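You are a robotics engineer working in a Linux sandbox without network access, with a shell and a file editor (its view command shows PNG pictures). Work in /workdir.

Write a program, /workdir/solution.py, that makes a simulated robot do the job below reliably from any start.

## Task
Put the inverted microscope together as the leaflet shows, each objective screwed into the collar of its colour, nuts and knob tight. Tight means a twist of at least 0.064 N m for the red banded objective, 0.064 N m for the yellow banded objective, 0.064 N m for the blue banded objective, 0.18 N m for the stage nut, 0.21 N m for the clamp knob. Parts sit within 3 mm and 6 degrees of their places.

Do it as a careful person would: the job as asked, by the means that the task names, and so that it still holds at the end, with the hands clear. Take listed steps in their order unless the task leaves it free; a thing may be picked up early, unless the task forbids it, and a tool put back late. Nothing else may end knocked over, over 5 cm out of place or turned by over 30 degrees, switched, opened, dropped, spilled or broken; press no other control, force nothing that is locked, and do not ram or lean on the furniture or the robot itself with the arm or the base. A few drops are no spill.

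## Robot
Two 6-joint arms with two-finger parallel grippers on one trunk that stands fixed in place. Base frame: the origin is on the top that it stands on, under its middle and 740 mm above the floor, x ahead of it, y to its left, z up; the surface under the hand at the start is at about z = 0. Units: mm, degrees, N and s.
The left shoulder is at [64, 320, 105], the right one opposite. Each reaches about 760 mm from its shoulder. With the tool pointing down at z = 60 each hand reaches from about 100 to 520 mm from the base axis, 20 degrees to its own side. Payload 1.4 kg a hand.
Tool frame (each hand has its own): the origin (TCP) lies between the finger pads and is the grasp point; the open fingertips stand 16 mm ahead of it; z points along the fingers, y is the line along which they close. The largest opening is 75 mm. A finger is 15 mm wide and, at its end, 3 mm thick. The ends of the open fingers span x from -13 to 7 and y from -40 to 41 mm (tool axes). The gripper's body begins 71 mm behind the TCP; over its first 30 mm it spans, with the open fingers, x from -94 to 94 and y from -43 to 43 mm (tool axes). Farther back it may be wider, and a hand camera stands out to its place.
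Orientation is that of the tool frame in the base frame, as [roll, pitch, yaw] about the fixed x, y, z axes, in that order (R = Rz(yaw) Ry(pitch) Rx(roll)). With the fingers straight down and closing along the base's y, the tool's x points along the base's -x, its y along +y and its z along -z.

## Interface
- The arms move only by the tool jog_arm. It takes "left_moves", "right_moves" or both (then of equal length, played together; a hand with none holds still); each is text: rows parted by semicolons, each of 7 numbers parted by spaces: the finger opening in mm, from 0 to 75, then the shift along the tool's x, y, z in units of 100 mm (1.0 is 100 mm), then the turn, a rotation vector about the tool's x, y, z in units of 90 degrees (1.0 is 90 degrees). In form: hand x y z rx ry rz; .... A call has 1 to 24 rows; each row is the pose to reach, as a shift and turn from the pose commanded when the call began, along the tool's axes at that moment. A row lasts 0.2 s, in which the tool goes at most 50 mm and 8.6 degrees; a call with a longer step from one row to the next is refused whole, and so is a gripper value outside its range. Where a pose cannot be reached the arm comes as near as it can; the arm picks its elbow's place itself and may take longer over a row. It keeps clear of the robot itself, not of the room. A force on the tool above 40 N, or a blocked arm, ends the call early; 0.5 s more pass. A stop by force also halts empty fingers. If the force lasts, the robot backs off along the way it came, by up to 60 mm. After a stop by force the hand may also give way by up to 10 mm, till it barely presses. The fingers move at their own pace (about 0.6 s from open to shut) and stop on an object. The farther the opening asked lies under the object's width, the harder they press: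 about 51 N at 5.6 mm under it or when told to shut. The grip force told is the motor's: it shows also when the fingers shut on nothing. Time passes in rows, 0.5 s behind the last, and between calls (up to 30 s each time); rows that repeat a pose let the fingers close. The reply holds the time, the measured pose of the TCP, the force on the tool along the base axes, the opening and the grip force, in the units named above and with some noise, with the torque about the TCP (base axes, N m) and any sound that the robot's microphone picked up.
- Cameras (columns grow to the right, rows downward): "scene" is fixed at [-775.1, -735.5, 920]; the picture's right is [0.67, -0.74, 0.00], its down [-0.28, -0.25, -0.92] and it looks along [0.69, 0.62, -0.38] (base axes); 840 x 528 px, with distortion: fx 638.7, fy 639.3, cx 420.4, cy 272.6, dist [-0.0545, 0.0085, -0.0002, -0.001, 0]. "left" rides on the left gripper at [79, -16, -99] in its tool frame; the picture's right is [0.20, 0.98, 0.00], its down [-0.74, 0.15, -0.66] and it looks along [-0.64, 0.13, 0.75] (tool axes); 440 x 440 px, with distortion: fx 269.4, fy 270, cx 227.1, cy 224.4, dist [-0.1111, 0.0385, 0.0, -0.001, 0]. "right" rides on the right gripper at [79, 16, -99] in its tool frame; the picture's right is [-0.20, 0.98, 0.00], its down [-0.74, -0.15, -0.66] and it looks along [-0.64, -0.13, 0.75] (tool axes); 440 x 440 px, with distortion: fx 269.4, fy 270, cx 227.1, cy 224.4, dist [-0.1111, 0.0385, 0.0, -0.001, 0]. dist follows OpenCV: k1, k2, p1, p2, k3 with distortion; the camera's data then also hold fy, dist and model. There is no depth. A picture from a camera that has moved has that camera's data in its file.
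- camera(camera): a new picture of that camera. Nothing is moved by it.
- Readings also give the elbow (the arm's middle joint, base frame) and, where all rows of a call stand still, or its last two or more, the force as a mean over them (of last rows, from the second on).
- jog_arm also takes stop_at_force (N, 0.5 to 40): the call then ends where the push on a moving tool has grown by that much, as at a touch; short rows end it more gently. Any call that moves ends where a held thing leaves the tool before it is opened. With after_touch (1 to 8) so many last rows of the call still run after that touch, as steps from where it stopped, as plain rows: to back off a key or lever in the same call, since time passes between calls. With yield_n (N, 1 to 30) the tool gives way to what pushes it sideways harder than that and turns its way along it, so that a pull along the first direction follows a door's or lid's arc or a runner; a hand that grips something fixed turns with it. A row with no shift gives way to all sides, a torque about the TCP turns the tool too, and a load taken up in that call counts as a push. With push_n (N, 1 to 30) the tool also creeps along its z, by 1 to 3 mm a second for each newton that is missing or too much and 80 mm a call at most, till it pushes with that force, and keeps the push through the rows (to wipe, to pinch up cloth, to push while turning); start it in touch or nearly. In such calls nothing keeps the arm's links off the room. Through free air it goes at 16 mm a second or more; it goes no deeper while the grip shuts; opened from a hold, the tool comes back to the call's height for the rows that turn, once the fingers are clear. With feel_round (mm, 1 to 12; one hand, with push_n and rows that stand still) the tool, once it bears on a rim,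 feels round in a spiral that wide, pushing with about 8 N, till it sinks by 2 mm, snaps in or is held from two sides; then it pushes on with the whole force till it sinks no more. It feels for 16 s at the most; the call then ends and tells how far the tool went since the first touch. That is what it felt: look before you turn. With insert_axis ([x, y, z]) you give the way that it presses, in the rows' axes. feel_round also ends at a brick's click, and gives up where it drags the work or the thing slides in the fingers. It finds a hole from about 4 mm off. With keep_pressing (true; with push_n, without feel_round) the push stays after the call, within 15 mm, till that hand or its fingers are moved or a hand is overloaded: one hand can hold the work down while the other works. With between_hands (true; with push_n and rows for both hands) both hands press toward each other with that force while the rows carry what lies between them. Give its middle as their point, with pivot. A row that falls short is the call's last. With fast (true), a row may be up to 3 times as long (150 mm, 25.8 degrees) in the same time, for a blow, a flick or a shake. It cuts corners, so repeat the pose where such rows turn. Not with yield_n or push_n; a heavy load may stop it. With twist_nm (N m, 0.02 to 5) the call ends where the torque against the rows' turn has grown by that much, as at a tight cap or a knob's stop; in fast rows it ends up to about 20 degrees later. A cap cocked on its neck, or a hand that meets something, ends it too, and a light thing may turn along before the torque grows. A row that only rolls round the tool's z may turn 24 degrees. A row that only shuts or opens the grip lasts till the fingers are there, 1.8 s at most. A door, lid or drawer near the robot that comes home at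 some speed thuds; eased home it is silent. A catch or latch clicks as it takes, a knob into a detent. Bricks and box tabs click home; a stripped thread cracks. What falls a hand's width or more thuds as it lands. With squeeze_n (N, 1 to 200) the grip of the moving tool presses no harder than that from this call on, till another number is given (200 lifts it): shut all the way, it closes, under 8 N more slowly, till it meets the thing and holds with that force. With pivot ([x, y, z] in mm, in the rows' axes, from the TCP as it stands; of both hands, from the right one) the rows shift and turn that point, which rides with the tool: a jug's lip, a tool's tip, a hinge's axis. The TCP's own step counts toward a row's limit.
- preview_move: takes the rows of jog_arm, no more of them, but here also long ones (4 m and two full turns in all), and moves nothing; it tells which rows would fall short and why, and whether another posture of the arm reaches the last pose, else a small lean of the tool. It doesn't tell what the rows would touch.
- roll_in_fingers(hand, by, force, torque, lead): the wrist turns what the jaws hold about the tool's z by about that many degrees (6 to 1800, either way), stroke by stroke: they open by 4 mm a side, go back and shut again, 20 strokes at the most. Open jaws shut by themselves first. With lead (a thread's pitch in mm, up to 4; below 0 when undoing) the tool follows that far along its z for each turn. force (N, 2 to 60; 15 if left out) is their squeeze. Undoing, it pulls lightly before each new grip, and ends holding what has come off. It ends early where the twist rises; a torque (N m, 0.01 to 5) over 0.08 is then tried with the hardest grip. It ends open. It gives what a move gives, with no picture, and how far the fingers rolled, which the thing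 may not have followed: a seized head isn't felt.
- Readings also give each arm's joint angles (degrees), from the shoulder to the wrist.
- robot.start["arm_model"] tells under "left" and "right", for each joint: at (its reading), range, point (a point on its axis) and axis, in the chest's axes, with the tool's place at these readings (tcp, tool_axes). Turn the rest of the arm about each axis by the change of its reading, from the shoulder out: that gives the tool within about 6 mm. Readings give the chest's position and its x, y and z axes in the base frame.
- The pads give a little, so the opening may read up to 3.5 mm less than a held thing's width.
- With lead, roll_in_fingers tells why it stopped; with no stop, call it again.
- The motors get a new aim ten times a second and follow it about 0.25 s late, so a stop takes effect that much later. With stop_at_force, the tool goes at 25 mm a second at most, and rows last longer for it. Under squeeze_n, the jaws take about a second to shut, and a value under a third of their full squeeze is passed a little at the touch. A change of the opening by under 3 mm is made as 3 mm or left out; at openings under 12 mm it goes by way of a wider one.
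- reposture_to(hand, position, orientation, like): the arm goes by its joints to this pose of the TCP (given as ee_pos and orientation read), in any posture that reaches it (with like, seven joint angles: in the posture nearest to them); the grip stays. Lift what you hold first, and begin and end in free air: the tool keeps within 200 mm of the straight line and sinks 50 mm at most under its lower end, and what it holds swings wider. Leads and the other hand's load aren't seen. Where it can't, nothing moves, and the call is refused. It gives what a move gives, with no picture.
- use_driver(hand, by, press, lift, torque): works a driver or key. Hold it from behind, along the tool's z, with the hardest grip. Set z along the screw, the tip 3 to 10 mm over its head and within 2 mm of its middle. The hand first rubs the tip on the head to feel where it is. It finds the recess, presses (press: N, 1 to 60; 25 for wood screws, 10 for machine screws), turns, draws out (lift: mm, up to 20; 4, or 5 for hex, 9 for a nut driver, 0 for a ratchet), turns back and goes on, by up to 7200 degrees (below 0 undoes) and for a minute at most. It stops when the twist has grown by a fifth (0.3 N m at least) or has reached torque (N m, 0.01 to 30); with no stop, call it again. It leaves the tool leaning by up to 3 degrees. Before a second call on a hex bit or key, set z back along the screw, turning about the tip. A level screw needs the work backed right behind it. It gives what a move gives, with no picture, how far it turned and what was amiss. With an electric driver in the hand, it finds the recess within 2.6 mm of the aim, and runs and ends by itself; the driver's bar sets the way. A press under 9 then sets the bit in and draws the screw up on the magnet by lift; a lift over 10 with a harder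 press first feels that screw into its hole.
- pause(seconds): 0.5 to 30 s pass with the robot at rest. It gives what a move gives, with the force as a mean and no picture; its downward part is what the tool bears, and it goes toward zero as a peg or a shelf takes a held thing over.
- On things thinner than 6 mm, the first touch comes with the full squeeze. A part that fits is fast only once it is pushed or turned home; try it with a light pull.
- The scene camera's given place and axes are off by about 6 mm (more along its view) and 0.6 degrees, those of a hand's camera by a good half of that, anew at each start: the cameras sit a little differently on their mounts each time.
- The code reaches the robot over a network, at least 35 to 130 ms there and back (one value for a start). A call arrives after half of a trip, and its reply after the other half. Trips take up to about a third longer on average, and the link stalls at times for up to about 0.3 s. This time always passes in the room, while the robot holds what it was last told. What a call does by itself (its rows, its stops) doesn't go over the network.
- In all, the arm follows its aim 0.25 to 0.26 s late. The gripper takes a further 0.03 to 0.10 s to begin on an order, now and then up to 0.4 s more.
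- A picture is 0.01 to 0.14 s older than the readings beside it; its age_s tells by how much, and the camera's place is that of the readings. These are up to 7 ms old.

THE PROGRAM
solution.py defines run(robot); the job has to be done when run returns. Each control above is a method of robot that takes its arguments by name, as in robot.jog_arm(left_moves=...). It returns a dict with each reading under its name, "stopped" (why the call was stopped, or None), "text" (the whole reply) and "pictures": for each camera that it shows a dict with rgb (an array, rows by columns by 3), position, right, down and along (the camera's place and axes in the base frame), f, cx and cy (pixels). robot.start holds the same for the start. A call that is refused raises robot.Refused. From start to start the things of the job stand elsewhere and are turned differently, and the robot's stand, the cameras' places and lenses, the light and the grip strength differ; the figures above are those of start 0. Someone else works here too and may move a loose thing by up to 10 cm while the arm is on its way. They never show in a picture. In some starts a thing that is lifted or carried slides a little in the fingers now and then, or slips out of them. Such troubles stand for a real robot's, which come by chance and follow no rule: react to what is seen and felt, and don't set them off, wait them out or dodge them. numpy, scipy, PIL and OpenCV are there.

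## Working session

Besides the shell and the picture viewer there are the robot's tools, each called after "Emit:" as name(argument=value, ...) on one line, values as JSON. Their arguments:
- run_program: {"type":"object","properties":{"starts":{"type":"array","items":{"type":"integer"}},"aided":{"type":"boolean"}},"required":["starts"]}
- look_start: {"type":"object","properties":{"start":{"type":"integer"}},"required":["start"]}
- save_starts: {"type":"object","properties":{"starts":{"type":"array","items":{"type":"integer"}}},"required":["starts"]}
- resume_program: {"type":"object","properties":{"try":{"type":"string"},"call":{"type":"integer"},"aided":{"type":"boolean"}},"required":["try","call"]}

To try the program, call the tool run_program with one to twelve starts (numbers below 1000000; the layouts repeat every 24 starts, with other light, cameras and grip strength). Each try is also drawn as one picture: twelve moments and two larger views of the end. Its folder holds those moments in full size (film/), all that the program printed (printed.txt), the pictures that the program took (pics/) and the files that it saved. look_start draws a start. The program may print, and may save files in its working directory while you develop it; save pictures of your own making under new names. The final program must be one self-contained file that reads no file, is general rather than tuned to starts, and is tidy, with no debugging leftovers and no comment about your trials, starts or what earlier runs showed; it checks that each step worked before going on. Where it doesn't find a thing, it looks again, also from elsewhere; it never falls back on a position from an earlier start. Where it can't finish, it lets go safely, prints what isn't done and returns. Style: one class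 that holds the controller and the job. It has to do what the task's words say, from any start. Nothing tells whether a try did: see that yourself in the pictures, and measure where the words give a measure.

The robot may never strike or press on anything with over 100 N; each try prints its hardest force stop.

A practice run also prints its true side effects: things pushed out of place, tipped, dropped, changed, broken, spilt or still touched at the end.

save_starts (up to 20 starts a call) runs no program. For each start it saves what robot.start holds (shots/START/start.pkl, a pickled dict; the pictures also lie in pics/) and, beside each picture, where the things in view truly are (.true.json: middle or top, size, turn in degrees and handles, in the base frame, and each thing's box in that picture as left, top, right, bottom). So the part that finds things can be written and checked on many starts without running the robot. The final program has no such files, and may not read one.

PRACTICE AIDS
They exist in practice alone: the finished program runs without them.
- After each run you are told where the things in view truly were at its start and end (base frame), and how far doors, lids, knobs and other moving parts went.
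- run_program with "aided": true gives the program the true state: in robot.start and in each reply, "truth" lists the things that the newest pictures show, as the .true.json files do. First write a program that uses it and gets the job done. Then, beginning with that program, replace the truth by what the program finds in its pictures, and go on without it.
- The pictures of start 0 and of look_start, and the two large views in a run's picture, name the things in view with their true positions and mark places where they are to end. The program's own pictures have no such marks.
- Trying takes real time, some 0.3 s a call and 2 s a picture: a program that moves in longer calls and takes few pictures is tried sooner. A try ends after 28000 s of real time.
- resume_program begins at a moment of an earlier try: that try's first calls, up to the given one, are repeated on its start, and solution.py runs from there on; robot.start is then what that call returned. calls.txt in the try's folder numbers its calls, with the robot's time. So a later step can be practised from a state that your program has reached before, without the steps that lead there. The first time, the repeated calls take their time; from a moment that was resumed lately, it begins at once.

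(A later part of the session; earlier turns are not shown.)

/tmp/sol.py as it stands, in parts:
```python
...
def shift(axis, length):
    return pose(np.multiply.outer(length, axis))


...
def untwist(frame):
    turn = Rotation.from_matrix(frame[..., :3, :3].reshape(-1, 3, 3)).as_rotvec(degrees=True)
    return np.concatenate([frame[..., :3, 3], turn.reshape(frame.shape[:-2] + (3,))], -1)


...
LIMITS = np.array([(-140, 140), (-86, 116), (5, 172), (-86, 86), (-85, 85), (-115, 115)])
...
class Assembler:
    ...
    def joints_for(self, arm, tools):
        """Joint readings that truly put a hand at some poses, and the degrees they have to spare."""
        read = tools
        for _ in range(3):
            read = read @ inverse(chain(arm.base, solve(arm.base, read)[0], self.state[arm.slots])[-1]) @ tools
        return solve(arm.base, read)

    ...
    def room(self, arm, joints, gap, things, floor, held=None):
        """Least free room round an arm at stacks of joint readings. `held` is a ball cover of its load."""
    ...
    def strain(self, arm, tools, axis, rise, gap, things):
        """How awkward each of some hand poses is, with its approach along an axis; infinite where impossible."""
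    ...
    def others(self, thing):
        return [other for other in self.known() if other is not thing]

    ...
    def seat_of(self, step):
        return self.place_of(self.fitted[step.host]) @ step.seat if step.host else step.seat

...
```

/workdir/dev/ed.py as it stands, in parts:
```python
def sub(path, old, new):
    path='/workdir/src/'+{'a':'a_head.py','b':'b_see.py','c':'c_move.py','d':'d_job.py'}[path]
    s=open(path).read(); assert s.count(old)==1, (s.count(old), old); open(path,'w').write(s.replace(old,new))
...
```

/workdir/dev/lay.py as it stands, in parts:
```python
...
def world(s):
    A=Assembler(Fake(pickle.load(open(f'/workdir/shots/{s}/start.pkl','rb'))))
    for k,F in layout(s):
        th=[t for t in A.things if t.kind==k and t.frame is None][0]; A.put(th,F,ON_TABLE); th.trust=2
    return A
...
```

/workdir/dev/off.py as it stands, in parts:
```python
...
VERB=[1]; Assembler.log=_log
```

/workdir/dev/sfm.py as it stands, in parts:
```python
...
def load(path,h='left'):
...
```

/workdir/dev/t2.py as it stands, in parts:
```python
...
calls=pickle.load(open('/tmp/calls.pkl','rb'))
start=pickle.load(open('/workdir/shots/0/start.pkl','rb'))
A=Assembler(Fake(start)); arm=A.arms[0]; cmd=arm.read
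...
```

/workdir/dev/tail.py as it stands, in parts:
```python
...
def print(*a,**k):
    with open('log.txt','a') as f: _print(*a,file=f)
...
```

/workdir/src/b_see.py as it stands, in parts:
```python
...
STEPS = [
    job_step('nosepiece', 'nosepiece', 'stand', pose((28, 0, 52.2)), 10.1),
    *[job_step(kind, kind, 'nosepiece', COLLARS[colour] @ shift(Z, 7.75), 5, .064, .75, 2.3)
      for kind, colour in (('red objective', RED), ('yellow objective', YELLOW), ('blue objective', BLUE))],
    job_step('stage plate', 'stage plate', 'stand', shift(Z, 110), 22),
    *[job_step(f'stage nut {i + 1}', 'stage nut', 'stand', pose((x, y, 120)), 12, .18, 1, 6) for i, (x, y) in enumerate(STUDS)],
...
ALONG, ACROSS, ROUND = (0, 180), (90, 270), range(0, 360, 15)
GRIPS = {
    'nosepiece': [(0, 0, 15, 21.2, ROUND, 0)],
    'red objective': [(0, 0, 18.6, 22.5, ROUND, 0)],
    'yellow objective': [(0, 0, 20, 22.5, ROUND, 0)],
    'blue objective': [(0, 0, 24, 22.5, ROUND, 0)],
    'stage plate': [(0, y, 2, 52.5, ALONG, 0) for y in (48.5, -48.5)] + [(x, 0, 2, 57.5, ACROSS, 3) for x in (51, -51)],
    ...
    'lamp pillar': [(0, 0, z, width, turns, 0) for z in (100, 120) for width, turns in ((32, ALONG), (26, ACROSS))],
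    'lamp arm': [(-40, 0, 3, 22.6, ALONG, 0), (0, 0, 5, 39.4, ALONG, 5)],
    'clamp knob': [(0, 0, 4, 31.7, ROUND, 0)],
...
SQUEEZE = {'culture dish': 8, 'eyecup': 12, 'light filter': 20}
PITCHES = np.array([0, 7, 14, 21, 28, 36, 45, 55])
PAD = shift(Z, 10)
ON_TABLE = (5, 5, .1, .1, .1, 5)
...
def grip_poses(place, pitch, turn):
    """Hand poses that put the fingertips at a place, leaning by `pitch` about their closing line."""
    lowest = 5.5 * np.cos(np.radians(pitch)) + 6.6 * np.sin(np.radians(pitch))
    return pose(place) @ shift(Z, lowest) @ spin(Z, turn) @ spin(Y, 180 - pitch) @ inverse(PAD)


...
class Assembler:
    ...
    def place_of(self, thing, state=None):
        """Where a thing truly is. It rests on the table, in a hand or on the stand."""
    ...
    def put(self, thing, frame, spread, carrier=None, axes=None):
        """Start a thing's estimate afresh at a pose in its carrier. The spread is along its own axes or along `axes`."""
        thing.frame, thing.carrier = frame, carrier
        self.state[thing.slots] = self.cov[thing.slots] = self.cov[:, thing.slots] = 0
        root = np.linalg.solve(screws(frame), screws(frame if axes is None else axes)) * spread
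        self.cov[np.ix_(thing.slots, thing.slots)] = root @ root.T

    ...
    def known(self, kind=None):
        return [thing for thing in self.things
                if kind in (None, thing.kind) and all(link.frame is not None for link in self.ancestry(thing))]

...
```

```bash
cd /workdir && cat src/d_job.py
```

```text
    # ------------------------------------------------------------ choosing grips

    def strain(self, arm, tools, axis, rise, gap, things):
        """How awkward each of some hand poses is, with its approach along an axis; infinite where impossible."""
        poses = shift(axis, np.array([0, .3, 1]) * rise) @ tools[..., None, :, :]
        joints, spare = self.joints_for(arm, poses)
        spare, room = spare.min(-1), np.zeros(poses.shape[:-2])
        if (spare > 2).any():
            room[spare > 2] = self.room(arm, joints[spare > 2], gap, things, -8)
        room = np.minimum(room.min(-1), room[..., -1] - 6)
        cost = 40 / np.clip(spare, 2, 20) + 40 / np.clip(room, 1, 10) + abs(joints[..., 0, 4:]) @ [1 / 10, 1 / 30]
        return np.where(room > 1.2, cost + 12 * (arm.name == 'right'), np.inf)

    def others(self, thing):
        return [other for other in self.known() if other is not thing]

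    def plan(self, thing, start, seat, depth):
        """The best arm and grip to take a part from one pose to another. The cost is infinite if there is none."""
        others, period, top = self.others(thing), PERIOD.get(thing.kind), 2 * MODELS[thing.kind].centre[2]
        seats = seat @ spin(Z, np.arange(0, 360, period or 15))
        plans = []
        for arm in self.arms:
            for x, y, tip, width, turns, handicap in GRIPS[thing.kind]:
                grips = grip_poses((x, y, tip), PITCHES[:, None], np.array(turns))
                rise, gap = max(66, top + 15 - tip), min(width + 16, 75)
                taking = self.strain(arm, start @ grips, start[:3, 2], rise, gap, others)
                tools = seats @ grips[:, :None if period else 1, None]
                giving = self.strain(arm, tools, seat[:3, 2], depth + 16, min(width + 10, 75), others)
                cost = taking[..., None] + giving + PITCHES[:, None, None] / 7 + handicap
                pitch, turn, which = np.unravel_index(cost.argmin(), cost.shape)
                plans.append(Record(cost=cost.min(), arm=arm, grip=grips[pitch, turn], width=width, gap=gap, rise=rise,
                                    seated=inverse(seat) @ tools[pitch, turn if period else 0, which], pitch=PITCHES[pitch]))
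        return min(plans, key=lambda plan: plan.cost)

    def plan_strokes(self, thing):
        """The arm and grip for turning a screwed part, and the longest stroke that they allow."""
        x, y, tip, width, turns, _ = GRIPS[thing.kind][0]
        grips, place = grip_poses((x, y, tip), PITCHES[:, None], np.array(turns)), self.place_of(thing)
        plans = []
        for arm in self.arms:
            strain = self.strain(arm, place @ grips, Z, 25, width + 10, self.others(thing))
            sweeps = np.array([np.roll(strain, k, -1) for k in range(15)])
            cost = np.maximum.accumulate(sweeps, 0) + (400 / (np.arange(15) - .9).clip(.1))[:, None, None] + PITCHES[:, None] / 7
            count, pitch, turn = np.unravel_index(cost.argmin(), cost.shape)
            plans.append(Record(cost=cost.min(), arm=arm, grip=grips[pitch, turn], width=width, gap=width + 10, rise=25,
                                stroke=15 * count, pitch=PITCHES[pitch]))
        return min(plans, key=lambda plan: plan.cost)

    def free_spots(self, thing):
        """Upright poses for a part on free table in front of the left arm, the roomiest first."""
        heading, reach, turn = self.random.uniform((-80, 200, 0), (80, 430, 360), (500, 3)).T
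        spots = self.arms[0].base @ spin(Z, heading) @ shift(X, reach) @ spin(Z, turn) @ pose(-MODELS[thing.kind].centre * [1, 1, 0])
        room = self.distance_to(self.others(thing), carry(spots, cover(MODELS[thing.kind], np.eye(4))[:, :3])).min(1)
        return spots[np.argsort(-room)[:min((room > 25).sum(), 50)]]

    # ------------------------------------------------------------ picking up

    def confirm(self, arm, thing):
        """Look at a thing again, and give it up if it is not where it was."""
        before = self.place_of(thing)
        merit = self.look(arm).merit.get(id(thing), .5)
        if merit < .45 and thing.frame is not None and thing.trust < 2:
            self.forget(thing)
        if norm((self.place_of(thing) - before)[:3, 3]) > 12:
            raise RuntimeError(f'the {thing.kind} has been moved')

    def reach_for(self, thing, plan):
        """Put the open fingers round a part."""
        arm = plan.arm
        self.give_way_to(arm)
        for _ in range(4):
            if self.doubt(arm, self.place_of(thing) @ plan.grip, thing) > 4:
                points = np.array([self.place_of(other)[:3, 3] for other in self.known()])
                self.vantage(arm, points, np.exp(-norm(points - self.place_of(thing)[:3, 3]) / 150))
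        arm.opening = plan.gap
        self.travel(arm, self.place_of(thing) @ shift(Z, plan.rise) @ plan.grip)
        arm.way_out = self.place_of(thing)[:3, 2]
        for height in (2, 0, 0):
            if height or norm(self.pad_offset(thing, plan)[:3]) > 1.6:
                if height:
                    self.confirm(arm, thing)
                arm.aim = arm.read
                if self.slide(arm, self.place_of(thing) @ shift(Z, height) @ plan.grip, stop_at_force=15):
                    raise RuntimeError(f'the fingers met something beside the {thing.kind}')
                if height:
                    self.confirm(arm, thing)

    def pad_offset(self, thing, plan):
        """From the pads to where they should be on a part."""
        return untwist(inverse(self.tool(plan.arm) @ PAD) @ self.place_of(thing) @ plan.grip @ PAD)

    def take(self, thing, plan):
        arm = plan.arm
        self.log('plan', thing.kind, arm.name, 'cost', plan.cost, 'pitch', plan.pitch, 'width', plan.width, self.joints_for(arm, self.place_of(thing) @ plan.grip)[0].round())
        self.reach_for(thing, plan)
        self.set_fingers(arm, 0, SQUEEZE.get(thing.kind, 200))
        offset = self.pad_offset(thing, plan)
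        self.log('gripped', arm.gap, plan.width, offset, self.robot.last[arm.name + '_gripper_force'])
        if not -5 < arm.gap - plan.width < 3:
            raise RuntimeError(f'the fingers missed the {thing.kind}')
        in_hand = PAD @ twist(offset * [1, 0, 1, 0, 1, 0]) @ inverse(plan.grip @ PAD)
        self.put(thing, in_hand, (2, .3, .6, .7, 1.5, .7), arm, PAD @ spin(Y, plan.pitch))
        arm.held, arm.width, thing.trust = thing, plan.width, 0
        self.back_off(arm, plan.rise)
        self.look(arm)
        thing.trust = 2
        self.log('in hand', self.pad_offset(thing, plan), arm.gap, arm.force)

    # ------------------------------------------------------------ putting on

    def seat_of(self, step):
        return self.place_of(self.fitted[step.host]) @ step.seat if step.host else step.seat

    def miss(self, thing, step):
        """A part's offset from its seat, leaving out turns that make no difference."""
        offset = inverse(self.seat_of(step)) @ self.place_of(thing)
        return untwist(offset @ spin(Z, -idle_turn(thing.kind, offset)))

    def hand_for(self, arm, step, height, plan=None):
        """The pose of a hand that holds its part at some height over the seat."""
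        seat, in_hand = self.seat_of(step), inverse(self.tool(arm)) @ self.place_of(arm.held)
        offset = plan.seated @ in_hand if plan else inverse(seat) @ self.place_of(arm.held)
        return seat @ pose(height * Z, idle_turn(step.kind, offset) * Z) @ inverse(in_hand)

    def line_up(self, arm, step):
        """Bring a held part right over its seat, and look at both."""
        self.slide(arm, self.hand_for(arm, step, step.depth + 3), stop_at_force=15)
        self.look(arm)
        arm.aim = arm.read
        self.log('lined', self.miss(arm.held, step))

    def insert(self, arm, step):
        """Lower a held part into its seat. Where it bears on a rim, lift it and try a little to the side."""
        thing = arm.held
        for attempt in range(14):
            self.line_up(arm, step)
            seat = self.seat_of(step)
            aside = seat[:3, :3] @ spin(Z, 137.5 * attempt)[:3, 0] * np.sqrt(max(attempt - 1, 0)) * .8
            goal = pose(aside) @ self.hand_for(arm, step, step.depth + 2)
            self.slide(arm, goal, hold=0)
            self.slide(arm, shift(seat[:3, 2], -6.5) @ goal, .06, hold=1)
            self.log('pecked', aside, self.miss(thing, step), arm.force)
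            if self.miss(thing, step)[2] < step.depth - 1.8 and self.press_home(arm, step):
                return
            self.back_off(arm, step.depth + 3 - self.miss(thing, step)[2])
        raise RuntimeError(f'the {step.name} does not find its seat')

    def press_home(self, arm, step):
        """Push a part that has entered its seat, harder each time, until it is seen to be down."""
        for force in (10, 18, 28):
            if self.miss(arm.held, step)[2] > step.rest + .5 or force > 10:
                self.slide(arm, self.hand_for(arm, step, step.rest - force / 3.5), stop_at_force=force)
            self.log('pressed', self.miss(arm.held, step), arm.force)
            self.look(arm)
            miss = self.miss(arm.held, step)
            self.log('seen', miss)
            if miss[2] < step.rest + 1.7:
                return True
        return False

    def place(self, thing, step, plan):
        """Carry a held part to its seat or to a spot on the table, and let go of it there."""
        arm = plan.arm
        self.travel(arm, self.hand_for(arm, step, step.depth + 16, plan))
        self.look(arm)
        arm.aim, arm.way_out = arm.read, self.seat_of(step)[:3, 2]
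        self.log('CK', step.name, 'brought')
        if step.host:
            self.insert(arm, step)
            host = self.fitted[step.host]
            self.put(thing, inverse(self.place_of(host)) @ self.place_of(thing), (.7, .7, .8, .6, .6, .6), host)
        else:
            self.line_up(arm, step)
            self.slide(arm, self.hand_for(arm, step, -2.5), .06)
            self.put(thing, step.seat @ pose(self.miss(thing, step)[:3] * [1, 1, 0]), ON_TABLE)
        arm.held = None
        self.let_go(arm, plan.width, max(step.depth + 16, 25))
        self.inspect(arm, thing, step)

    def let_go(self, arm, width, rise):
        self.slide(arm, self.tool(arm), hold=0)
        self.set_fingers(arm, width + 10)
        self.back_off(arm, rise)

    def inspect(self, arm, thing, step):
        """Look whether a part that was let go rests where it should."""
        view = self.look(arm, thing)
        miss = self.miss(thing, step)
        self.log('inspected', miss, view.merit.get(id(thing)))
        if view.merit.get(id(thing), .5) < .3:
            self.forget(thing)
            raise RuntimeError(f'the {step.name} has left its seat')
        if step.host and (norm(miss[:2]) > 2.5 or miss[2] > step.rest + 2.2 or norm(miss[3:]) > 5):
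            raise RuntimeError(f'the {step.name} does not sit well')

    # ------------------------------------------------------------ screwing

    def screw(self, thing, step):
        """Turn a part home, stroke by stroke, until the wrist measures well over the torque that makes it tight."""
        plan = self.plan_strokes(thing)
        self.log('strokes', plan.arm.name, plan.cost, 'pitch', plan.pitch, 'stroke', plan.stroke)
        if not np.isfinite(plan.cost):
            raise RuntimeError(f'there is no room to turn the {step.name}')
        arm = plan.arm
        self.reach_for(thing, plan)
        height = self.miss(thing, step)[2]
        start = spin(Z, idle_turn(step.kind, inverse(self.seat_of(step)) @ self.place_of(thing))) @ plan.grip

        def sweep(begin, end, drop, **options):
            turns = np.linspace(begin, end, 3 + int(abs(end - begin) / 6))
            way = self.reading_for(arm, self.seat_of(step) @ shift(Z, height - drop) @ spin(Z, -turns) @ start)
            stopped = self.follow(arm, np.array([arm.aim, *way[1:]]), **options)
            offset = inverse(self.seat_of(step)) @ self.tool(arm) @ inverse(start)
            return stopped, (60 - idle_turn(step.kind, offset)) % 360 - 60

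        total = 0
        for count in range(int(600 * step.rest / step.lead / plan.stroke) + 5):
            arm.opening, far = plan.width - 4, height > 1.2 + step.lead * plan.stroke / 360
            stopped, turned = sweep(0, plan.stroke - 12, 1, pace=2 if far else 1.2, hold=0, fast=bool(far),
                                    twist_nm=.6 * step.twist + (.15 if far else .05))
            total += turned
            self.log('stroke', count, round(total), height, (inverse(self.seat_of(step)) @ self.tool(arm) @ inverse(start))[:3, 3], arm.force, arm.torque[2], arm.gap)
            if arm.gap < plan.width - 3.3:
                raise RuntimeError(f'the fingers missed the {step.name}')
            if stopped:
                arm.opening, nudge = 0, 1.2 + 14 * step.twist
                for angle in np.arange(turned, min(turned + 11 * nudge, plan.stroke), nudge):
                    turned = sweep(angle, angle + nudge, 0, hold=2)[1]
                    self.log('   tighten', turned, arm.torque)
                    if arm.torque[2] > 1.3 * step.twist + .16:
                        self.log('CK', step.name, 'tight')
                        self.let_go(arm, plan.width, 25)
                        return self.inspect(arm, thing, Record(**{**vars(step), 'rest': -.6}))
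            drop = min(step.lead * turned / 360, max(height, 0))
            height -= drop
            thing.frame = thing.frame @ shift(Z, -drop)
            arm.opening = plan.width + 10
            sweep(turned, 0, 0, pace=2.4, hold=1, fast=True)
            if count % 3 == 2:
                self.loosen(thing, (.2, .2, 1, .2, .2, 0), thing.frame)
                self.look(arm)
                arm.aim, height = arm.read, self.miss(thing, step)[2]
                self.log('  seen', self.miss(thing, step))
        raise RuntimeError(f'the {step.name} does not come tight')

    # ------------------------------------------------------------ the whole job

    def relay(self, thing, step):
        """Move a part to a spot on the table from which it can be fitted with one grip."""
        spots, here = self.free_spots(thing), self.place_of(thing)
        onward = np.array([self.plan(thing, spot, self.seat_of(step), step.depth).cost for spot in spots])
        plans = {i: self.plan(thing, here, spots[i], 0) for i in np.argsort(onward)[:16]}
        best = min(plans, key=lambda i: plans[i].cost + 2 * onward[i], default=None)
        if best is None or not np.isfinite(plans[best].cost + onward[best]):
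            raise RuntimeError(f'no grip takes the {step.name} to its seat')
        self.log('relay', untwist(spots[best]), onward[best])
        self.take(thing, plans[best])
        self.place(thing, job_step(step.name, step.kind, None, spots[best], 0), plans[best])

    def fit(self, step):
        """Do one step of the leaflet, going on from wherever its part is now."""
        def candidates():
            return [thing for thing in self.known(step.kind) if not any(thing is done for done in self.fitted.values())]

        for count in range(25):
            if candidates() and self.known('stand') and (count > 4 or all(thing.frame is not None for thing in self.things)):
                break
            self.explore()
        if not candidates():
            raise RuntimeError(f'the {step.name} cannot be found')
        thing = max(candidates(), key=lambda thing: (thing.carrier is not None, thing.trust))
        miss = self.miss(thing, step)
        if not (thing.carrier is not None and norm(miss[:2]) < 2.5 and miss[2] < step.rest + 2.2 and norm(miss[3:]) < 5):
            plan = self.plan(thing, self.place_of(thing), self.seat_of(step), step.depth)
            if plan.cost > 75:
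                self.relay(thing, step)
                self.log('CK', step.name, 'relayed')
                plan = self.plan(thing, self.place_of(thing), self.seat_of(step), step.depth)
            if not np.isfinite(plan.cost):
                raise RuntimeError(f'no grip takes the {step.name} to its seat')
            self.take(thing, plan)
            self.place(thing, step, plan)
        if step.twist:
            self.log('CK', step.name, 'on thread')
            self.screw(thing, step)
        self.fitted[step.name] = thing
        self.log('CK', step.name, 'done')

    def set_down(self, arm):
        """Put a held part on the nearest free spot that its grip allows."""
        thing = arm.held
        spots, grip = self.free_spots(thing), inverse(self.place_of(thing)) @ self.tool(arm)
        cost = self.strain(arm, spots @ grip, Z, 25, arm.width + 10, self.others(thing))
        if not np.isfinite(cost).any():
            raise RuntimeError(f'there is no place to put the {thing.kind} down')
        spot = spots[np.argmin(cost + norm(spots[:, :3, 3] - self.tool(arm)[:3, 3]) / 30)]
        self.place(thing, job_step(thing.kind, thing.kind, None, spot, 0), Record(arm=arm, width=arm.width, seated=grip))

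    def recover(self):
        """Get both hands empty and into free air."""
        self.note(self.robot.pause(seconds=1))
        for arm in self.arms:
            arm.aim = arm.read
            self.check_load(arm)
            if not arm.held and not arm.parked:
                self.set_fingers(arm, max(arm.opening, arm.gap + 10 * (arm.opening < arm.gap)))
            if arm.way_out is not None:
                self.back_off(arm, 30)
            if arm.held:
                self.set_down(arm)

    def persist(self, action, *arguments, tries=6):
        """Do something, recovering from mishaps between tries. Tells whether it was done."""
        for attempt in range(tries):
            try:
                if attempt:
                    self.recover()
                action(*arguments)
                return True
            except (RuntimeError, self.robot.Refused) as trouble:
                self.log('CK', 'TROUBLE', trouble)
                print(f'Trouble: {trouble}.')
        return False

    def withdraw(self):
        for arm in self.arms:
            self.park(arm)

    def assemble(self):
        if self.fitted or self.persist(self.survey):
            for step in STEPS:
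                if step.name not in self.fitted and not self.persist(self.fit, step):
                    break
        self.persist(self.recover, tries=2)
        self.persist(self.withdraw)
        undone = [step.name for step in STEPS if step.name not in self.fitted]
        print('Not done: ' + ', '.join(undone) + '.' if undone else 'The microscope is put together.')


def run(robot):
    Assembler(robot).assemble()
```

```bash
cd /workdir && cat dev/tail.py && cat dev/t6.py dev/lay.py dev/ed.py dev/build.sh dev/L && ls dev runs shots
```

```text
# ================= development only =================
import os, pickle, time, traceback
np.set_printoptions(precision=2, suppress=True, linewidth=200)
_print=print
def print(*a,**k):
    with open('log.txt','a') as f: _print(*a,file=f)
class Proxy:
    def __init__(s, robot, n=0):
        s.r=robot; s.start=robot.start; s.Refused=robot.Refused; s.n=n; s.t=robot.start.get('t',0); s.replies=[]
    def __getattr__(s, name):
        def call(**kw):
            o=getattr(s.r,name)(**kw); s.n+=1; s.t=o.get('t',s.t); s.last=o
            s.replies.append((s.n,name,kw,{k:v for k,v in o.items() if k!='pictures'}))
            ex=[x for x in o['text'].split('\n') if x.strip() and not x.startswith(('left_','right_','t:','chest','left joints','right joints'))]
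            if name!='camera' and (ex or o['stopped']): print(f'   [{s.n}] TEXT',[x[:110] for x in ex] or o['stopped'])
            return o
        return call
def overlay_(A,view,scale=2):
    im=cv2.resize((np.clip(view.image/np.percentile(view.image[:250],95)*.85,0,1)**.8*255).astype('uint8'),None,fx=scale,fy=scale,interpolation=cv2.INTER_CUBIC)
    sc=A.scene(view.arm,A.state); e=trace(view,sc,range(len(sc)),4)
    for u in (e.pixel+.5)*scale-.5: cv2.circle(im,(int(u[0]*16),int(u[1]*16)),12,(255,0,255),-1,cv2.LINE_AA,4)
    return np.ascontiguousarray(im[:400*scale][::-1,::-1,::-1])
def dump_(A,path):
    d={k:v for k,v in vars(A).items() if k!='robot'}
    for arm in A.arms:
        if hasattr(arm,'view'): arm.view.maps={}
    pickle.dump((A.robot.n,d),open(path,'wb'))
LOOKS=[]; SHORT={k:k.split()[0] if 'objective' in k else k.split()[-1] for k in MODELS}
def log_(A,*w):
    n=A.robot.n
    if w[0]=='look':
        os.makedirs('ov',exist_ok=True); cv2.imwrite(f'ov/{n:04d}.jpg',overlay_(A,w[1]),[1,88]); v=w[1]; w=w[:1]+w[2:]
        LOOKS.append(dict(n=n,arm=v.arm.name,gap=v.arm.gap,cam=A.camera(v.arm),tool=A.tool(v.arm),read=v.arm.read,things=[(t.kind,A.place_of(t),'hand' if A.is_arm(t.carrier) else t.carrier and t.carrier.kind,v.merit.get(id(t))) for t in A.known()]))
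    if w[0]=='CK':
        os.makedirs('ck',exist_ok=True); dump_(A,f'ck/{n}.pkl')
    w=[' '.join(f'{SHORT[k]}{round(100*m)}' for k,m in x) if isinstance(x,list) and x and isinstance(x[0],tuple) else x for x in w]
    print(f'[{n} {A.robot.t:.0f}s]',*[round(float(x),2) if isinstance(x,(float,np.floating)) else str(x).replace('\n','') for x in w])
Assembler.log=log_
def run(robot):
    t=time.time(); res=open('/workdir/dev/resume.txt').read().split() if robot.start.get('t',0)>0 or 'arm_model' not in robot.start else None
    if res:
        n,d=pickle.load(open(res[0],'rb')); A=Assembler.__new__(Assembler); vars(A).update(d); A.robot=Proxy(robot,n)
    if res: [vars(a).setdefault('opened',a.opening) for a in A.arms]
    if res and int(res[0].split('/')[-3][:3])<16:
        for th in A.known('lamp arm'): th.frame=th.frame@twist(A.state[th.slots])@shift(X,112.4); A.state[th.slots]=0
    if not res: A=Assembler(Proxy(robot))
    try:
        if res and len(res)>1: exec(open(res[1]).read(),{**globals(),'A':A})
        else: A.assemble()
    except Exception: print(traceback.format_exc()[-900:]); _print(traceback.format_exc()[-120:])
    pickle.dump(A.robot.replies,open('replies.pkl','wb')); dump_(A,'end.pkl'); pickle.dump(LOOKS,open('looks.pkl','wb'))
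    for th in A.known(): print('END',th.kind,untwist(A.place_of(th)),th.carrier.kind if th.carrier is not None and not A.is_arm(th.carrier) else '')
    _print('real time',round(time.time()-t),'cpu',round(time.process_time()))
from lay import *
VERB[0]=0
for s in map(int,sys.argv[1:]):
    A=world(s); A.fitted['stand']=A.known('stand')[0]; out=[]
    for step in STEPS:
        c=[t for t in A.known(step.kind) if t.carrier is None]; nm=step.name.split()[0][:4] if 'obj' in step.name else step.kind.split()[-1][:4]
        if c:
            th=c[0]; p=A.plan(th,A.place_of(th),A.seat_of(step),step.depth)
            if p.cost>40: out.append(f"{nm}:{p.arm.name[0]}{p.pitch}/{p.cost:.0f}")
            if p.cost>75:
                t=time.time(); A.take=lambda th,p: out.append(f'relay {p.arm.name[0]}{p.pitch}/{p.cost:.0f}'); A.place=lambda th,st,p: A.put(th,st.seat,ON_TABLE)
                try:
                    A.relay(th,step); p=A.plan(th,A.place_of(th),A.seat_of(step),step.depth); out.append(f"{untwist(A.place_of(th))[[0,1,5]].round()} {p.arm.name[0]}{p.pitch}/{p.cost:.0f} {time.time()-t:.0f}s")
                except RuntimeError as e: out.append('***FAIL')
        else: th=[t for t in A.things if t.kind==step.kind and t.frame is None][0]
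        A.put(th,step.seat,ON_TABLE,A.fitted[step.host]); A.fitted[step.name]=th
        if step.twist: p=A.plan_strokes(th); out.append(f'<{p.arm.name[0]}{p.pitch},{p.stroke}>')
    print(s,' '.join(out),flush=True)
from off import *
NAMES={'microscope stand':'stand','red banded objective':'red objective','yellow banded objective':'yellow objective','blue banded objective':'blue objective'}
def layout(s):
    T={}
    for f in glob.glob(f'/workdir/shots/{s}/pics/*.true.json'):
        for t in json.load(open(f))['things']: T[(NAMES.get(t['name'],t['name']),tuple(t['centre']))]=t
    out=[]
    for (k,c),t in T.items():
        if k in MODELS:
            F=pose((c[0],c[1],0),t['yaw']*Z)
            F=F@shift(X,{'stand':9.0,'lamp arm':60.3,'leaflet':-94}.get(k,0))
            if k=='leaflet': F=pose((c[0],c[1],0),(t['yaw']+90)*Z)@shift(X,-94)
            out.append((k,F))
    return out
def world(s):
    A=Assembler(Fake(pickle.load(open(f'/workdir/shots/{s}/start.pkl','rb'))))
    for k,F in layout(s):
        th=[t for t in A.things if t.kind==k and t.frame is None][0]; A.put(th,F,ON_TABLE); th.trust=2
    return A
if __name__=='__main__':
    for s in range(20): 
        A=world(s); print(s,[t.kind for t in A.things if t.frame is None])
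    A=restore(rundir('018')+'/end.pkl'); B=world(0)
    for k in ('stand','lamp arm','leaflet','nosepiece'):
        print(k,[untwist(t.frame@twist(A.state[t.slots])) for t in A.known(k)],[untwist(t.frame) for t in B.known(k)])
def sub(path, old, new):
    path='/workdir/src/'+{'a':'a_head.py','b':'b_see.py','c':'c_move.py','d':'d_job.py'}[path]
    s=open(path).read(); assert s.count(old)==1, (s.count(old), old); open(path,'w').write(s.replace(old,new))
def redef(path, name, new):
    """replace a method (or top-level def) by name"""
    import re
    path='/workdir/src/'+{'a':'a_head.py','b':'b_see.py','c':'c_move.py','d':'d_job.py'}[path]
    s=open(path).read(); m=re.search(r'^( *)def '+name+r'\(.*?(?=\n\n+ {0,4}(?:def |@|# ---|class |[A-Z_]+ = )|\Z)',s,re.S|re.M); assert m,name
    if new: s=s[:m.start()]+new.strip('\n')+s[m.end():]
    else: s=s[:m.start()]+s[m.end():].lstrip('\n')
    open(path,'w').write(s.rstrip('\n')+'\n')
#!/bin/sh
cd /workdir; cat src/[a-d]_*.py dev/tail.py > solution.py; python3 -c "import ast;ast.parse(open('solution.py').read())"
#!/bin/sh
# last log, optionally from a pattern on
d=$(ls -d /workdir/runs/* | tail -1); [ -n "$2" ] && d=$(ls -d /workdir/runs/$2*)
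awk -v p="${1:-.}" '$0~p{f=1} f' $d/log.txt | grep -v '^END' | sed -E 's/ +/ /g; s/\[ /[/g; s/ \]/]/g' | cut -c1-${W:-230}
dev:
L
arcs.py
base.py
build.sh
cal0.pkl
data0.py
e1.py
e2.py
e3.py
ed.py
fing.pkl
fing.py
fitd.py
geo.py
kin.py
kin2.py
kin3.py
lay.py
mont.py
off.py
ov.py
parts0.pkl
parts0.py
parts1.pkl
parts1.py
pick.py
resume.txt
s1.py
s2.py
sfm.pkl
sfm.py
sfm2.py
sfm3.pkl
sfm3.py
stand0.py
stand1.pkl
stand1.py
stand2.pkl
stand2.py
t1.py
t2.py
t3.py
t4.py
t5.py
t6.py
t7.py
t8.py
t9.py
tail.py
x.py
zoom.py

runs:
002_start1
003_start0
004_start0
005_start0
006_start0
007_start0
008_start0
009_start0
010_start0
011_start0
012_start0
013_start0
014_start0
015_start0
016_start0
017_start0
018_start0

shots:
0
1
10
11
12
13
14
15
16
17
18
19
2
3
4
5
6
7
8
9
```

View /workdir/start0/pics/000_scene.png

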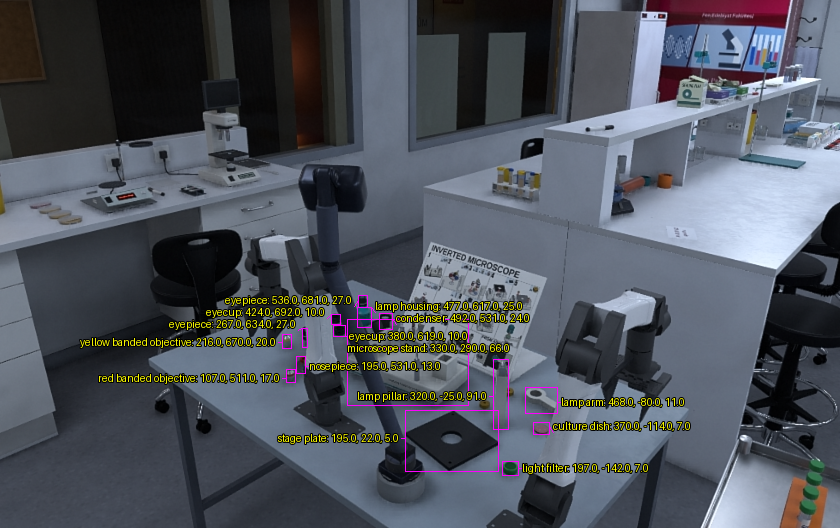

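```bash
cd /workdir/dev && cat off.py && cat > t10.py <<'EOF'
from lay import *
VERB[0]=0
for s in map(int,sys.argv[1:]):
    A=world(s); A.fitted['stand']=A.known('stand')[0]
    for step in STEPS:
        c=[t for t in A.known(step.kind) if t.carrier is None]
        th=c[0] if c else [t for t in A.things if t.kind==step.kind and t.frame is None][0]
        if step.kind=='lamp arm': break
        A.put(th,step.seat,ON_TABLE,A.fitted[step.host]); A.fitted[step.name]=th
    seat=A.seat_of(step); st=A.place_of(th); oth=A.others(th)
    print(s,'seat',untwist(seat)[[0,1,2,5]].round(),'start',untwist(st)[[0,1,5]].round())
    P=np.arange(0,65,5)
    for arm in A.arms:
        for x,y,tip,w,turns,h in GRIPS['lamp arm']:
            for turn in turns:
                g=grip_poses((x,y,tip),P,turn)
                a=A.strain(arm,st@g,Z,66,w+16,oth); b=A.strain(arm,seat@g,Z,51,w+10,oth)
                if np.isfinite(a).any() or np.isfinite(b).any(): print('   ',arm.name,x,turn,'take',P[np.isfinite(a)],'give',P[np.isfinite(b)])
EOF
python3 t10.py 0 1 2 3 4 5 6 7
```

```text
import sys,pickle,time,os
import numpy as np
np.set_printoptions(precision=2,suppress=True,linewidth=180)
for f in sorted(os.listdir('/workdir/src')):
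    if f[0] in 'abcd' and f.endswith('.py'): SRC=globals().get('SRC','')+open('/workdir/src/'+f).read()
open('/tmp/sol.py','w').write(SRC); sys.path.insert(0,'/tmp')
from sol import *
import sol
def overlay(A,view,scale=2,gain=1.3,extra=(),state=None,box=(0,0,440,400),text=''):
    im=cv2.resize((np.clip(view.image/255*gain,0,1)**.8*255).astype('uint8'),None,fx=scale,fy=scale,interpolation=cv2.INTER_CUBIC)
    st=A.state if state is None else state
    sc=A.scene(view.arm,st)+[(MODELS[k],inverse(A.camera(view.arm,st))@T) for k,T in extra]
    e=trace(view,sc,range(len(sc)),3)
    for u,o in zip((e.pixel+.5)*scale-.5,e.owner): cv2.circle(im,(int(u[0]*16),int(u[1]*16)),12,(255,0,255) if o<len(sc)-len(extra) else (255,255,0),-1,cv2.LINE_AA,4)
    im=np.ascontiguousarray(im[int(box[1]*scale):int(box[3]*scale),int(box[0]*scale):int(box[2]*scale)][::-1,::-1]); cv2.putText(im,text,(3,14),0,.5,(255,255,0)); return im
def save(name,ims,cols=2):
    h=max(i.shape[0] for i in ims); w=max(i.shape[1] for i in ims); M=np.zeros((h*((len(ims)+cols-1)//cols),w*cols,3),'uint8')
    for k,i in enumerate(ims): M[h*(k//cols):h*(k//cols)+i.shape[0],w*(k%cols):w*(k%cols)+i.shape[1]]=i
    cv2.imwrite(name,M[:,:,::-1])
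class Fake:
    def __init__(s,start): s.start=start; s.next=start
    def camera(s,camera): return s.next
import json,glob,copy
def rundir(r): return sorted(glob.glob(f'/workdir/runs/{r}*'))[-1]
import functools
@functools.cache
def replies(r): return pickle.load(open(rundir(r)+'/replies.pkl','rb'))
def picfile(r,n):
    cams=[x[0] for x in replies(r) if x[1]=='camera']; fs=sorted(glob.glob(f'{rundir(r)}/pics/*.png'),key=lambda f:int(f.split('/')[-1].split('_')[0]))
    return fs[len(fs)-len(cams)+cams.index(n)]
def shot(r,n):
    f=picfile(r,n); d=json.load(open(f[:-4]+'.json')); d['rgb']=cv2.imread(f)[:,:,::-1]; return {'pictures':{f.split('_')[-1][:-4]:d}}
def restore(path):
    n,d=pickle.load(open(path,'rb')); A=Assembler.__new__(Assembler); vars(A).update(d); A.robot=Fake(None); return A
def _log(A,*w):
    if VERB[0]: print(*[round(float(x),2) if isinstance(x,(float,np.floating)) else x for x in w if not isinstance(x,Record)])
VERB=[1]; Assembler.log=_log
0 seat [347. 170. 196. -82.] start [ 456. -139. -101.]
    left 0 0 take [] give [60]
    right -40 180 take [ 5 10 15 20 25 30 35 40 45 50] give []
    right 0 180 take [ 0  5 10 15 20 25 30 35 40 45 50] give [60]
1 seat [359. 186. 196. -79.] start [ 456. -133.  -84.]
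    left -40 0 take [35 40 45 50] give []
    left 0 0 take [40 45 50] give [60]
    right -40 0 take [0 5] give []
    right -40 180 take [ 5 10 15 20 25 30 35 40 45 50] give []
    right 0 0 take [ 0  5 10] give []
    right 0 180 take [ 0  5 10 15 20 25 30 35 40 45 50] give []
2 seat [342. 178. 196. -74.] start [ 447. -144. -100.]
    left -40 0 take [45 50] give []
    left 0 0 take [50] give [45 50 55 60]
    right -40 180 take [ 5 10 15 20 25 30 35 40 45 50] give []
    right 0 180 take [ 0  5 10 15 20 25 30 35 40 45 50] give []
3 seat [ 272.  177.  196. -102.] start [ 487. -135.  -86.]
    left -40 0 take [40 45] give []
    left 0 0 take [50] give []
    right -40 0 take [0] give []
    right -40 180 take [15 20 25 30 35 40 45 50] give [55 60]
    right 0 0 take [0] give []
    right 0 180 take [10 15 20 25 30 35 40 45 50] give [50 55 60]
4 seat [238. 164. 196. -91.] start [ 501. -105. -117.]
    right -40 180 take [20 25 30 35 40 45 50] give [50 55 60]
    right 0 180 take [15 20 25 30 35 40 45 50] give [45 50 55 60]
5 seat [291. 176. 196. -89.] start [ 459. -112.  -93.]
    left -40 0 take [35 40 45 50] give []
    left 0 0 take [45 50] give []
    right -40 180 take [10 15 20 25 30 35 40 45 50] give [55 60]
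    right 0 0 take [0] give []
    right 0 180 take [ 5 10 15 20 25 30 35 40 45 50] give [50 55 60]
6 seat [243. 169. 196. -94.] start [ 405. -106. -126.]
    right -40 180 take [ 5 10 15 20 25 30 35 40 45 50] give [50 55 60]
    right 0 180 take [ 0  5 10 15 20 25 30 35 40 45 50] give [45 50 55 60]
7 seat [267. 172. 196. -83.] start [ 461. -124.  -99.]
    left -40 0 take [45 50] give []
    left 0 0 take [50] give []
    right -40 180 take [10 15 20 25 30 35 40 45 50] give [55 60]
    right 0 180 take [ 5 10 15 20 25 30 35 40 45 50] give [50 55 60]
```

```bash
cd /workdir/dev && python3 - <<'EOF'
from ed import *
sub('b',"'lamp arm': [(-40, 0, 3, 22.6, ALONG, 0), (0, 0, 5, 39.4, ALONG, 5)],","'lamp arm': [(-50, 0, 3, 22.6, ALONG, 0), (0, 0, 16.3, 35.7, ACROSS, 0)],")
import pickle
s=pickle.load(open('/workdir/shots/0/start.pkl','rb')); print(s['arm_model']['left']['range'])
EOF
python3 t10.py 0 1 2 3 4 5 6 7 8 9 10 11; time python3 t6.py 0 1 2 3 4 5
```

```text
[[-148.0, 173.0], [-88.0, 118.0], [0.0, 0.0], [2.0, 175.0], [-88.0, 88.0], [2.0, 178.0], [-118.0, 118.0]]
0 seat [347. 170. 196. -82.] start [ 456. -139. -101.]
    left -50 0 take [45] give []
    left 0 90 take [45 50 55] give [35 40 45 50 55 60]
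    right -50 180 take [10 15 20 25 30 35 40 45 50] give []
    right 0 90 take [ 5 10 15 20 25 30 35 40 45 50 55] give []
1 seat [359. 186. 196. -79.] start [ 456. -133.  -84.]
    left -50 0 take [30 35 40 45 50] give []
    left 0 90 take [55] give [35 40 45 50 55 60]
    right -50 0 take [0 5] give []
    right -50 180 take [ 5 10 15 20 25 30 35 40 45 50] give []
    right 0 90 take [ 5 10 15 20 25 30 35 40 45 50 55] give []
2 seat [342. 178. 196. -74.] start [ 447. -144. -100.]
    left -50 0 take [45 50] give []
    left 0 90 take [45 50 55] give [40 45 50 55 60]
    right -50 180 take [ 5 10 15 20 25 30 35 40 45 50] give []
    right 0 90 take [ 5 10 15 20 25 30 35 40 45 50 55] give []
3 seat [ 272.  177.  196. -102.] start [ 487. -135.  -86.]
    left -50 0 take [40 45] give []
    left 0 90 take [55] give [35 40 45 50 55 60]
    right -50 180 take [15 20 25 30 35 40 45 50] give [55 60]
    right 0 90 take [10 15 20 25 30 35 40 45 50 55] give []
4 seat [238. 164. 196. -91.] start [ 501. -105. -117.]
    left 0 90 take [40 45 50 55] give [45 50 55 60]
    right -50 180 take [25 30 35 40 45 50] give [50 55 60]
    right 0 90 take [15 20 25 30 35 40 45 50 55] give []
5 seat [291. 176. 196. -89.] start [ 459. -112.  -93.]
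    left -50 0 take [35 40 45 50] give []
    left 0 90 take [40 45 50 55] give [35 40 45 50 55 60]
    right -50 180 take [10 15 20 25 30 35 40 45 50] give [60]
    right 0 90 take [10 15 20 25 30 35 40 45 50 55] give []
6 seat [243. 169. 196. -94.] start [ 405. -106. -126.]
    left 0 90 take [25 30 35 40 45 50 55] give [40 45 50 55 60]
    right -50 180 take [ 5 10 15 20 25 30 35 40 45 50] give [55 60]
    right 0 90 take [ 0  5 10 15 20 25 30 35 40 45 50 55] give []
    right 0 270 take [0 5] give []
7 seat [267. 172. 196. -83.] start [ 461. -124.  -99.]
    left -50 0 take [45 50] give []
    left 0 90 take [40 45 50 55] give [45 50 55 60]
    right -50 180 take [10 15 20 25 30 35 40 45 50] give [55 60]
    right 0 90 take [ 5 10 15 20 25 30 35 40 45 50 55] give []
8 seat [ 250.  188.  196. -113.] start [ 412. -163. -100.]
    left -50 0 take [35 40 45] give []
    left 0 90 take [45 50 55] give [35 40 45 50 55 60]
    right -50 180 take [ 0  5 10 15 20 25 30 35 40 45] give [55 60]
    right 0 90 take [ 0  5 10 15 20 25 30 35 40 45 50 55] give []
9 seat [254. 151. 196. -95.] start [ 485. -138.  -73.]
    left -50 0 take [35 40 45] give []
    left 0 90 take [] give [40 45 50 55 60]
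    right -50 0 take [0] give []
    right -50 180 take [15 20 25 30 35 40 45 50] give [50 55 60]
    right 0 90 take [10 15 20 25 30 35 40 45 50 55] give []
10 seat [347. 189. 196. -81.] start [ 536.  -87. -119.]
    left 0 90 take [45 50 55] give [35 40 45 50 55 60]
    right -50 180 take [35 40 45 50] give []
    right 0 90 take [30 35 40 45 50 55] give []
11 seat [249. 170. 196. -88.] start [ 483. -137.  -84.]
    left -50 0 take [40 45] give []
    left 0 90 take [] give [45 50 55 60]
    right -50 0 take [0] give []
    right -50 180 take [15 20 25 30 35 40 45 50] give [55 60]
    right 0 90 take [10 15 20 25 30 35 40 45 50 55] give []
0 <l14,210> <l7,210> <l7,180> <l21,135> <l14,150> <l45,90>
1 <l14,210> <l7,210> <l7,180> <l28,135> <l14,150> arm:l55/42 <l45,90>
2 <l14,210> <l7,210> <l14,210> <l14,150> <l14,135> <l45,90>
3 <l14,210> <l7,210> <l0,180> <l21,135> <l21,105> arm:l55/54 <l55,90>
4 <l7,210> <l7,210> <l0,165> <l14,135> <r55,60> <l45,75> cond:l45/42
5 <l14,210> <l7,210> <l0,180> <l21,135> <l21,120> <l45,90>
real	0m13.155s
user	0m13.061s
sys	0m0.297s
```

```bash
cd /workdir/dev && python3 - <<'EOF'
from ed import *
sub('b',"PITCHES = np.array([0, 7, 14, 21, 28, 36, 45, 55])","PITCHES = np.array([0, 7, 14, 21, 28, 35, 40, 45, 50])")
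EOF
time python3 t6.py 0 1 2 3 4 5 6 7 8 9 10 11 12 13 14 15 16 17 18 19
cat > t11.py <<'EOF'
from lay import *
VERB[0]=0
s=int(sys.argv[1]); name=sys.argv[2]
A=world(s); A.fitted['stand']=A.known('stand')[0]
for step in STEPS:
    c=[t for t in A.known(step.kind) if t.carrier is None]
    th=c[0] if c else [t for t in A.things if t.kind==step.kind and t.frame is None][0]
    A.put(th,step.seat,ON_TABLE,A.fitted[step.host]); A.fitted[step.name]=th
    if step.name==name: break
x,y,tip,w,turns,_=GRIPS[th.kind][0]; arm=A.arms[0]; print(untwist(A.place_of(th)))
for p in PITCHES:
    g=grip_poses((x,y,tip),p,np.array(turns)); out=[]
    for T in A.place_of(th)@g:
        j,sp=A.joints_for(arm,shift(Z,np.array([0,8,25]))@T)
        if sp.min()<2: k=np.minimum(j-LIMITS[:,0],LIMITS[:,1]-j).min(0).argmin(); out.append(f' j{k}')
        else:
            r=A.room(arm,j,w+10,A.others(th),-8); r0=A.room(arm,j,w+10,[],-8); out.append(f'{min(r.min(),r[-1]-6):3.0f}' if r0.min()>1.2 else ' sf')
    print(f'{p:2d}',' '.join(out))
EOF
python3 t11.py 4 'stage nut 2'; python3 t11.py 4 'clamp knob'
```

```text
0 <l14,210> <l7,210> <l7,180> <l21,135> <l14,150> <l50,90>
1 <l14,210> <l7,210> <l7,180> <l28,135> <l14,150> arm:l0/inf relay l35/27 [ 301.  -66. -122.] l40/26 3s <l50,90>
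2 <l14,210> <l7,210> <l14,210> <l14,150> <l14,135> pill:l50/45 <l45,90>
3 <l14,210> <l7,210> <l0,180> <l21,135> <l21,105> pill:r45/50 arm:l0/inf relay l45/30 [ 302.  -66. -122.] l40/24 2s <l50,90>
4 <l7,210> <l7,210> <l0,165> <l14,135> <r50,60> pill:r40/51 <l50,75> cond:l45/42
5 <l14,210> <l7,210> <l0,180> <l21,135> <l21,120> pill:r50/53 <l50,90>
6 <l14,210> <l7,210> <l0,180> <l14,150> <l14,90> pill:r45/57 <l50,75>
7 <l14,210> <l7,210> <l0,165> <l14,135> <l21,105> <l45,75>
8 <l14,210> <l7,195> <l0,195> <l21,150> <l14,105> <l50,75>
9 <l14,210> <l7,210> <l7,180> <l14,135> <l21,120> pill:l0/inf relay l50/29 [ 298.   -8. -167.] l35/24 5s arm:r50/80 relay l35/26 [469. 100. -80.] l45/29 2s <l50,90>
10 <l14,210> <l7,210> <l14,210> <l21,135> <l14,135> <l45,90>
11 <l7,210> <l7,210> <l0,165> <l14,135> <l14,105> pill:r45/51 arm:l0/inf relay l40/29 [ 301.  -66. -122.] l50/32 3s <l50,75>
12 <l14,210> <l7,210> <l7,180> <l14,135> <l14,135> <l50,90>
13 <l14,210> <l7,210> <l0,165> <l21,135> <l14,135> dish:l50/47 arm:l0/inf relay l40/25 [291. -99. -96.] l40/28 2s <l50,90>
14 <l14,210> <l7,210> <l14,210> <l21,135> <l14,150> <l50,90>
15 <l14,210> <l7,210> <l0,165> <l28,135> <l14,135> <l50,105>
16 <l21,210> <l7,210> <l0,180> <l21,150> <l14,120> pill:l0/inf relay l40/25 [288.  28.  20.] l28/22 5s <l50,90>
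17 <l14,210> <l7,210> <l0,165> <l14,135> <l21,105> arm:l0/inf relay l40/31 [223. 682. -17.] l50/30 2s <l45,75>
18 <l14,210> <l7,210> <l7,180> <l21,135> <l14,150> <l50,90>
19 <l14,210> <l7,210> <l7,180> <l21,135> <l14,150> arm:l0/inf relay l45/31 [193. 681.  -2.] l45/25 2s <l50,90>
[176.67 210.59 120.    -0.    -0.   -91.  ]
 0  j3  j3  j3  j3  j3  j3  j3  j3  j3  j3  j3  j3  j3  j5  j5  j5  j5  j5  j5  j3  j3  j3  j3  j3
 7  j3  j3   4   4   4   4  j3  j3  j3  j3  j3  j3  j3  j5  j5  j5  j5  j5  j5  j3  j3  j3  j3  j3
14  j3   4   4  sf   4   4   4  j3  j3  j3  j3  j3  j3  j5  j5  j5  j5  j5  j5  j5  j3  j3  j3  j3
21   4   4   4  sf   3   4   4   4  j3  j3  j3  j3  j5  j5  j5  j5  j5  j5  j5  j5  j3  j3  j3  j3
28  j3   4  sf  sf  sf   4   4   4  j3  j3  j3  j3  j5  j5  j5  j5  j5  j5  j5  j5  j3  j3  j3  j3
35  j3   4  sf  sf  sf   4   4  j3  j3  j3  j3  j3  j5  j5  j5  j5  j5  j5  j5  j5  j5  j3  j3  j3
40  j3   4  sf  sf  sf  sf   4  j3  j3  j3  j3  j5  j5  j5  j5  j5  j5  j5  j5  j5  j5  j3  j3  j3
45  j3  sf  sf  sf  sf  sf   4  j3  j3  j3  j3  j5  j5  j5  j5  j5  j5  j5  j5  j5  j5  j3  j3  j3
50  j3  j3  sf  sf  sf  sf  j3  j3  j3  j3  j5  j5  j5  j5  j5  j5  j5  j5  j5  j5  j5  j5  j3  j3
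[237.88 164.47 218.    -0.    -0.   -91.  ]
 0  j3  j3  j3  j3  j3  j3  j3  j3  j3  j3  j3  j3  j3  j3  j5  j5  j5  j5  j3  j3  j3  j3  j3  j3
 7  j3  j3  j3  j3  j3  j3  j3  j3  j3  j3  j3  j3  j3  j3  j5  j5  j5  j5  j3  j3  j3  j3  j3  j3
14  j3  j3  j3  j3  j3  j3  j3  j3  j3  j3  j3  j3  j3  j3  j5  j5  j5  j5  j3  j3  j3  j3  j3  j3
21  j3  j3  j3  j3  j3  j3  j3  j3  j3  j3  j3  j3  j3  j3  j5  j5  j5  j5  j3  j3  j3  j3  j3  j3
28  j3  j3  j3   4   4  j3  j3  j3  j3  j3  j3  j3  j3  j3  j3  j5  j5  j3  j3  j3  j3  j3  j3  j3
35  j3  j3   4   4   4   5  j3  j3  j3  j3  j3  j3  j3  j3  j3  j5  j5  j3  j3  j3  j3  j3  j3  j3
40  j3   5   4   4   5   5   6  j3  j3  j3  j3  j3  j3  j3  j3  j3  j3  j3  j3  j3  j3  j3  j3  j3
45  j3   5   4   4   5   5   6  j3  j3  j3  j3  j3  j3  j3  j3  j3  j3  j3  j3  j3  j3  j3  j3  j3
50  j3   5   4   4   5   5   6  j3  j3  j3  j3  j3  j3  j3  j3  j3  j3  j3  j3  j3  j3  j3  j3  j3
real	1m12.423s
user	1m11.702s
sys	0m0.900s
```

```bash
cd /workdir && dev/build.sh
```

```text
(no output)
```

Emit:
run_program(starts=[0])

```text
start 0: the program ran to its end; ended at 1262 s after 673 calls; force stops 0; side effects: none; picture: runs/019_start0/film.png
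truly, at the start (base frame, mm): microscope stand middle [330.0, 290.0, 66.0], turned -82.0 degrees; nosepiece middle [195.0, 531.0, 13.0], turned -90.0 degrees; stage plate middle [195.0, 22.0, 5.0], turned -100.0 degrees; dish ring middle [379.0, 525.0, 9.0], turned -89.0 degrees; culture dish middle [370.0, -114.0, 7.0], turned -116.0 degrees; lamp pillar middle [320.0, -25.0, 91.0], turned -54.0 degrees; lamp arm middle [468.0, -80.0, 11.0], turned -101.0 degrees; condenser middle [492.0, 531.0, 24.0], turned -72.0 degrees; light filter middle [197.0, -142.0, 7.0], turned -65.0 degrees; lamp housing middle [477.0, 617.0, 25.0], turned -86.0 degrees; eyepiece middle [267.0, 634.0, 27.0], turned -112.0 degrees; eyecup middle [380.0, 619.0, 10.0], turned -108.0 degrees; eyepiece middle [536.0, 681.0, 27.0], turned -124.0 degrees; eyecup middle [424.0, 692.0, 10.0], turned -65.0 degrees; red banded objective middle [107.0, 511.0, 17.0], turned -103.0 degrees; yellow banded objective middle [216.0, 670.0, 20.0], turned -78.0 degrees
truly, at the end (base frame, mm): microscope stand middle [330.0, 290.0, 66.0], turned -82.0 degrees; nosepiece middle [335.0, 253.0, 65.0], turned -85.0 degrees; stage plate middle [331.0, 281.0, 115.0], turned -82.0 degrees; dish ring middle [379.0, 525.0, 9.0], turned -89.0 degrees; lamp pillar middle [320.0, -25.0, 91.0], turned -54.0 degrees; lamp arm middle [468.0, -80.0, 11.0], turned -101.0 degrees; condenser middle [492.0, 531.0, 24.0], turned -72.0 degrees; light filter middle [197.0, -142.0, 7.0], turned -65.0 degrees; lamp housing middle [477.0, 617.0, 25.0], turned -86.0 degrees; eyepiece middle [267.0, 634.0, 27.0], turned -112.0 degrees; eyecup middle [380.0, 619.0, 10.0], turned -108.0 degrees; eyepiece middle [536.0, 681.0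, 27.0], turned -124.0 degrees; eyecup middle [424.0, 692.0, 10.0], turned -65.0 degrees; yellow banded objective middle [361.0, 242.0, 80.0], turned -153.0 degrees; blue banded objective middle [312.0, 237.0, 83.0], turned -150.0 degrees; stage nut middle [384.0, 356.0, 127.0], turned -65.0 degrees
real time 1691 cpu 161
```

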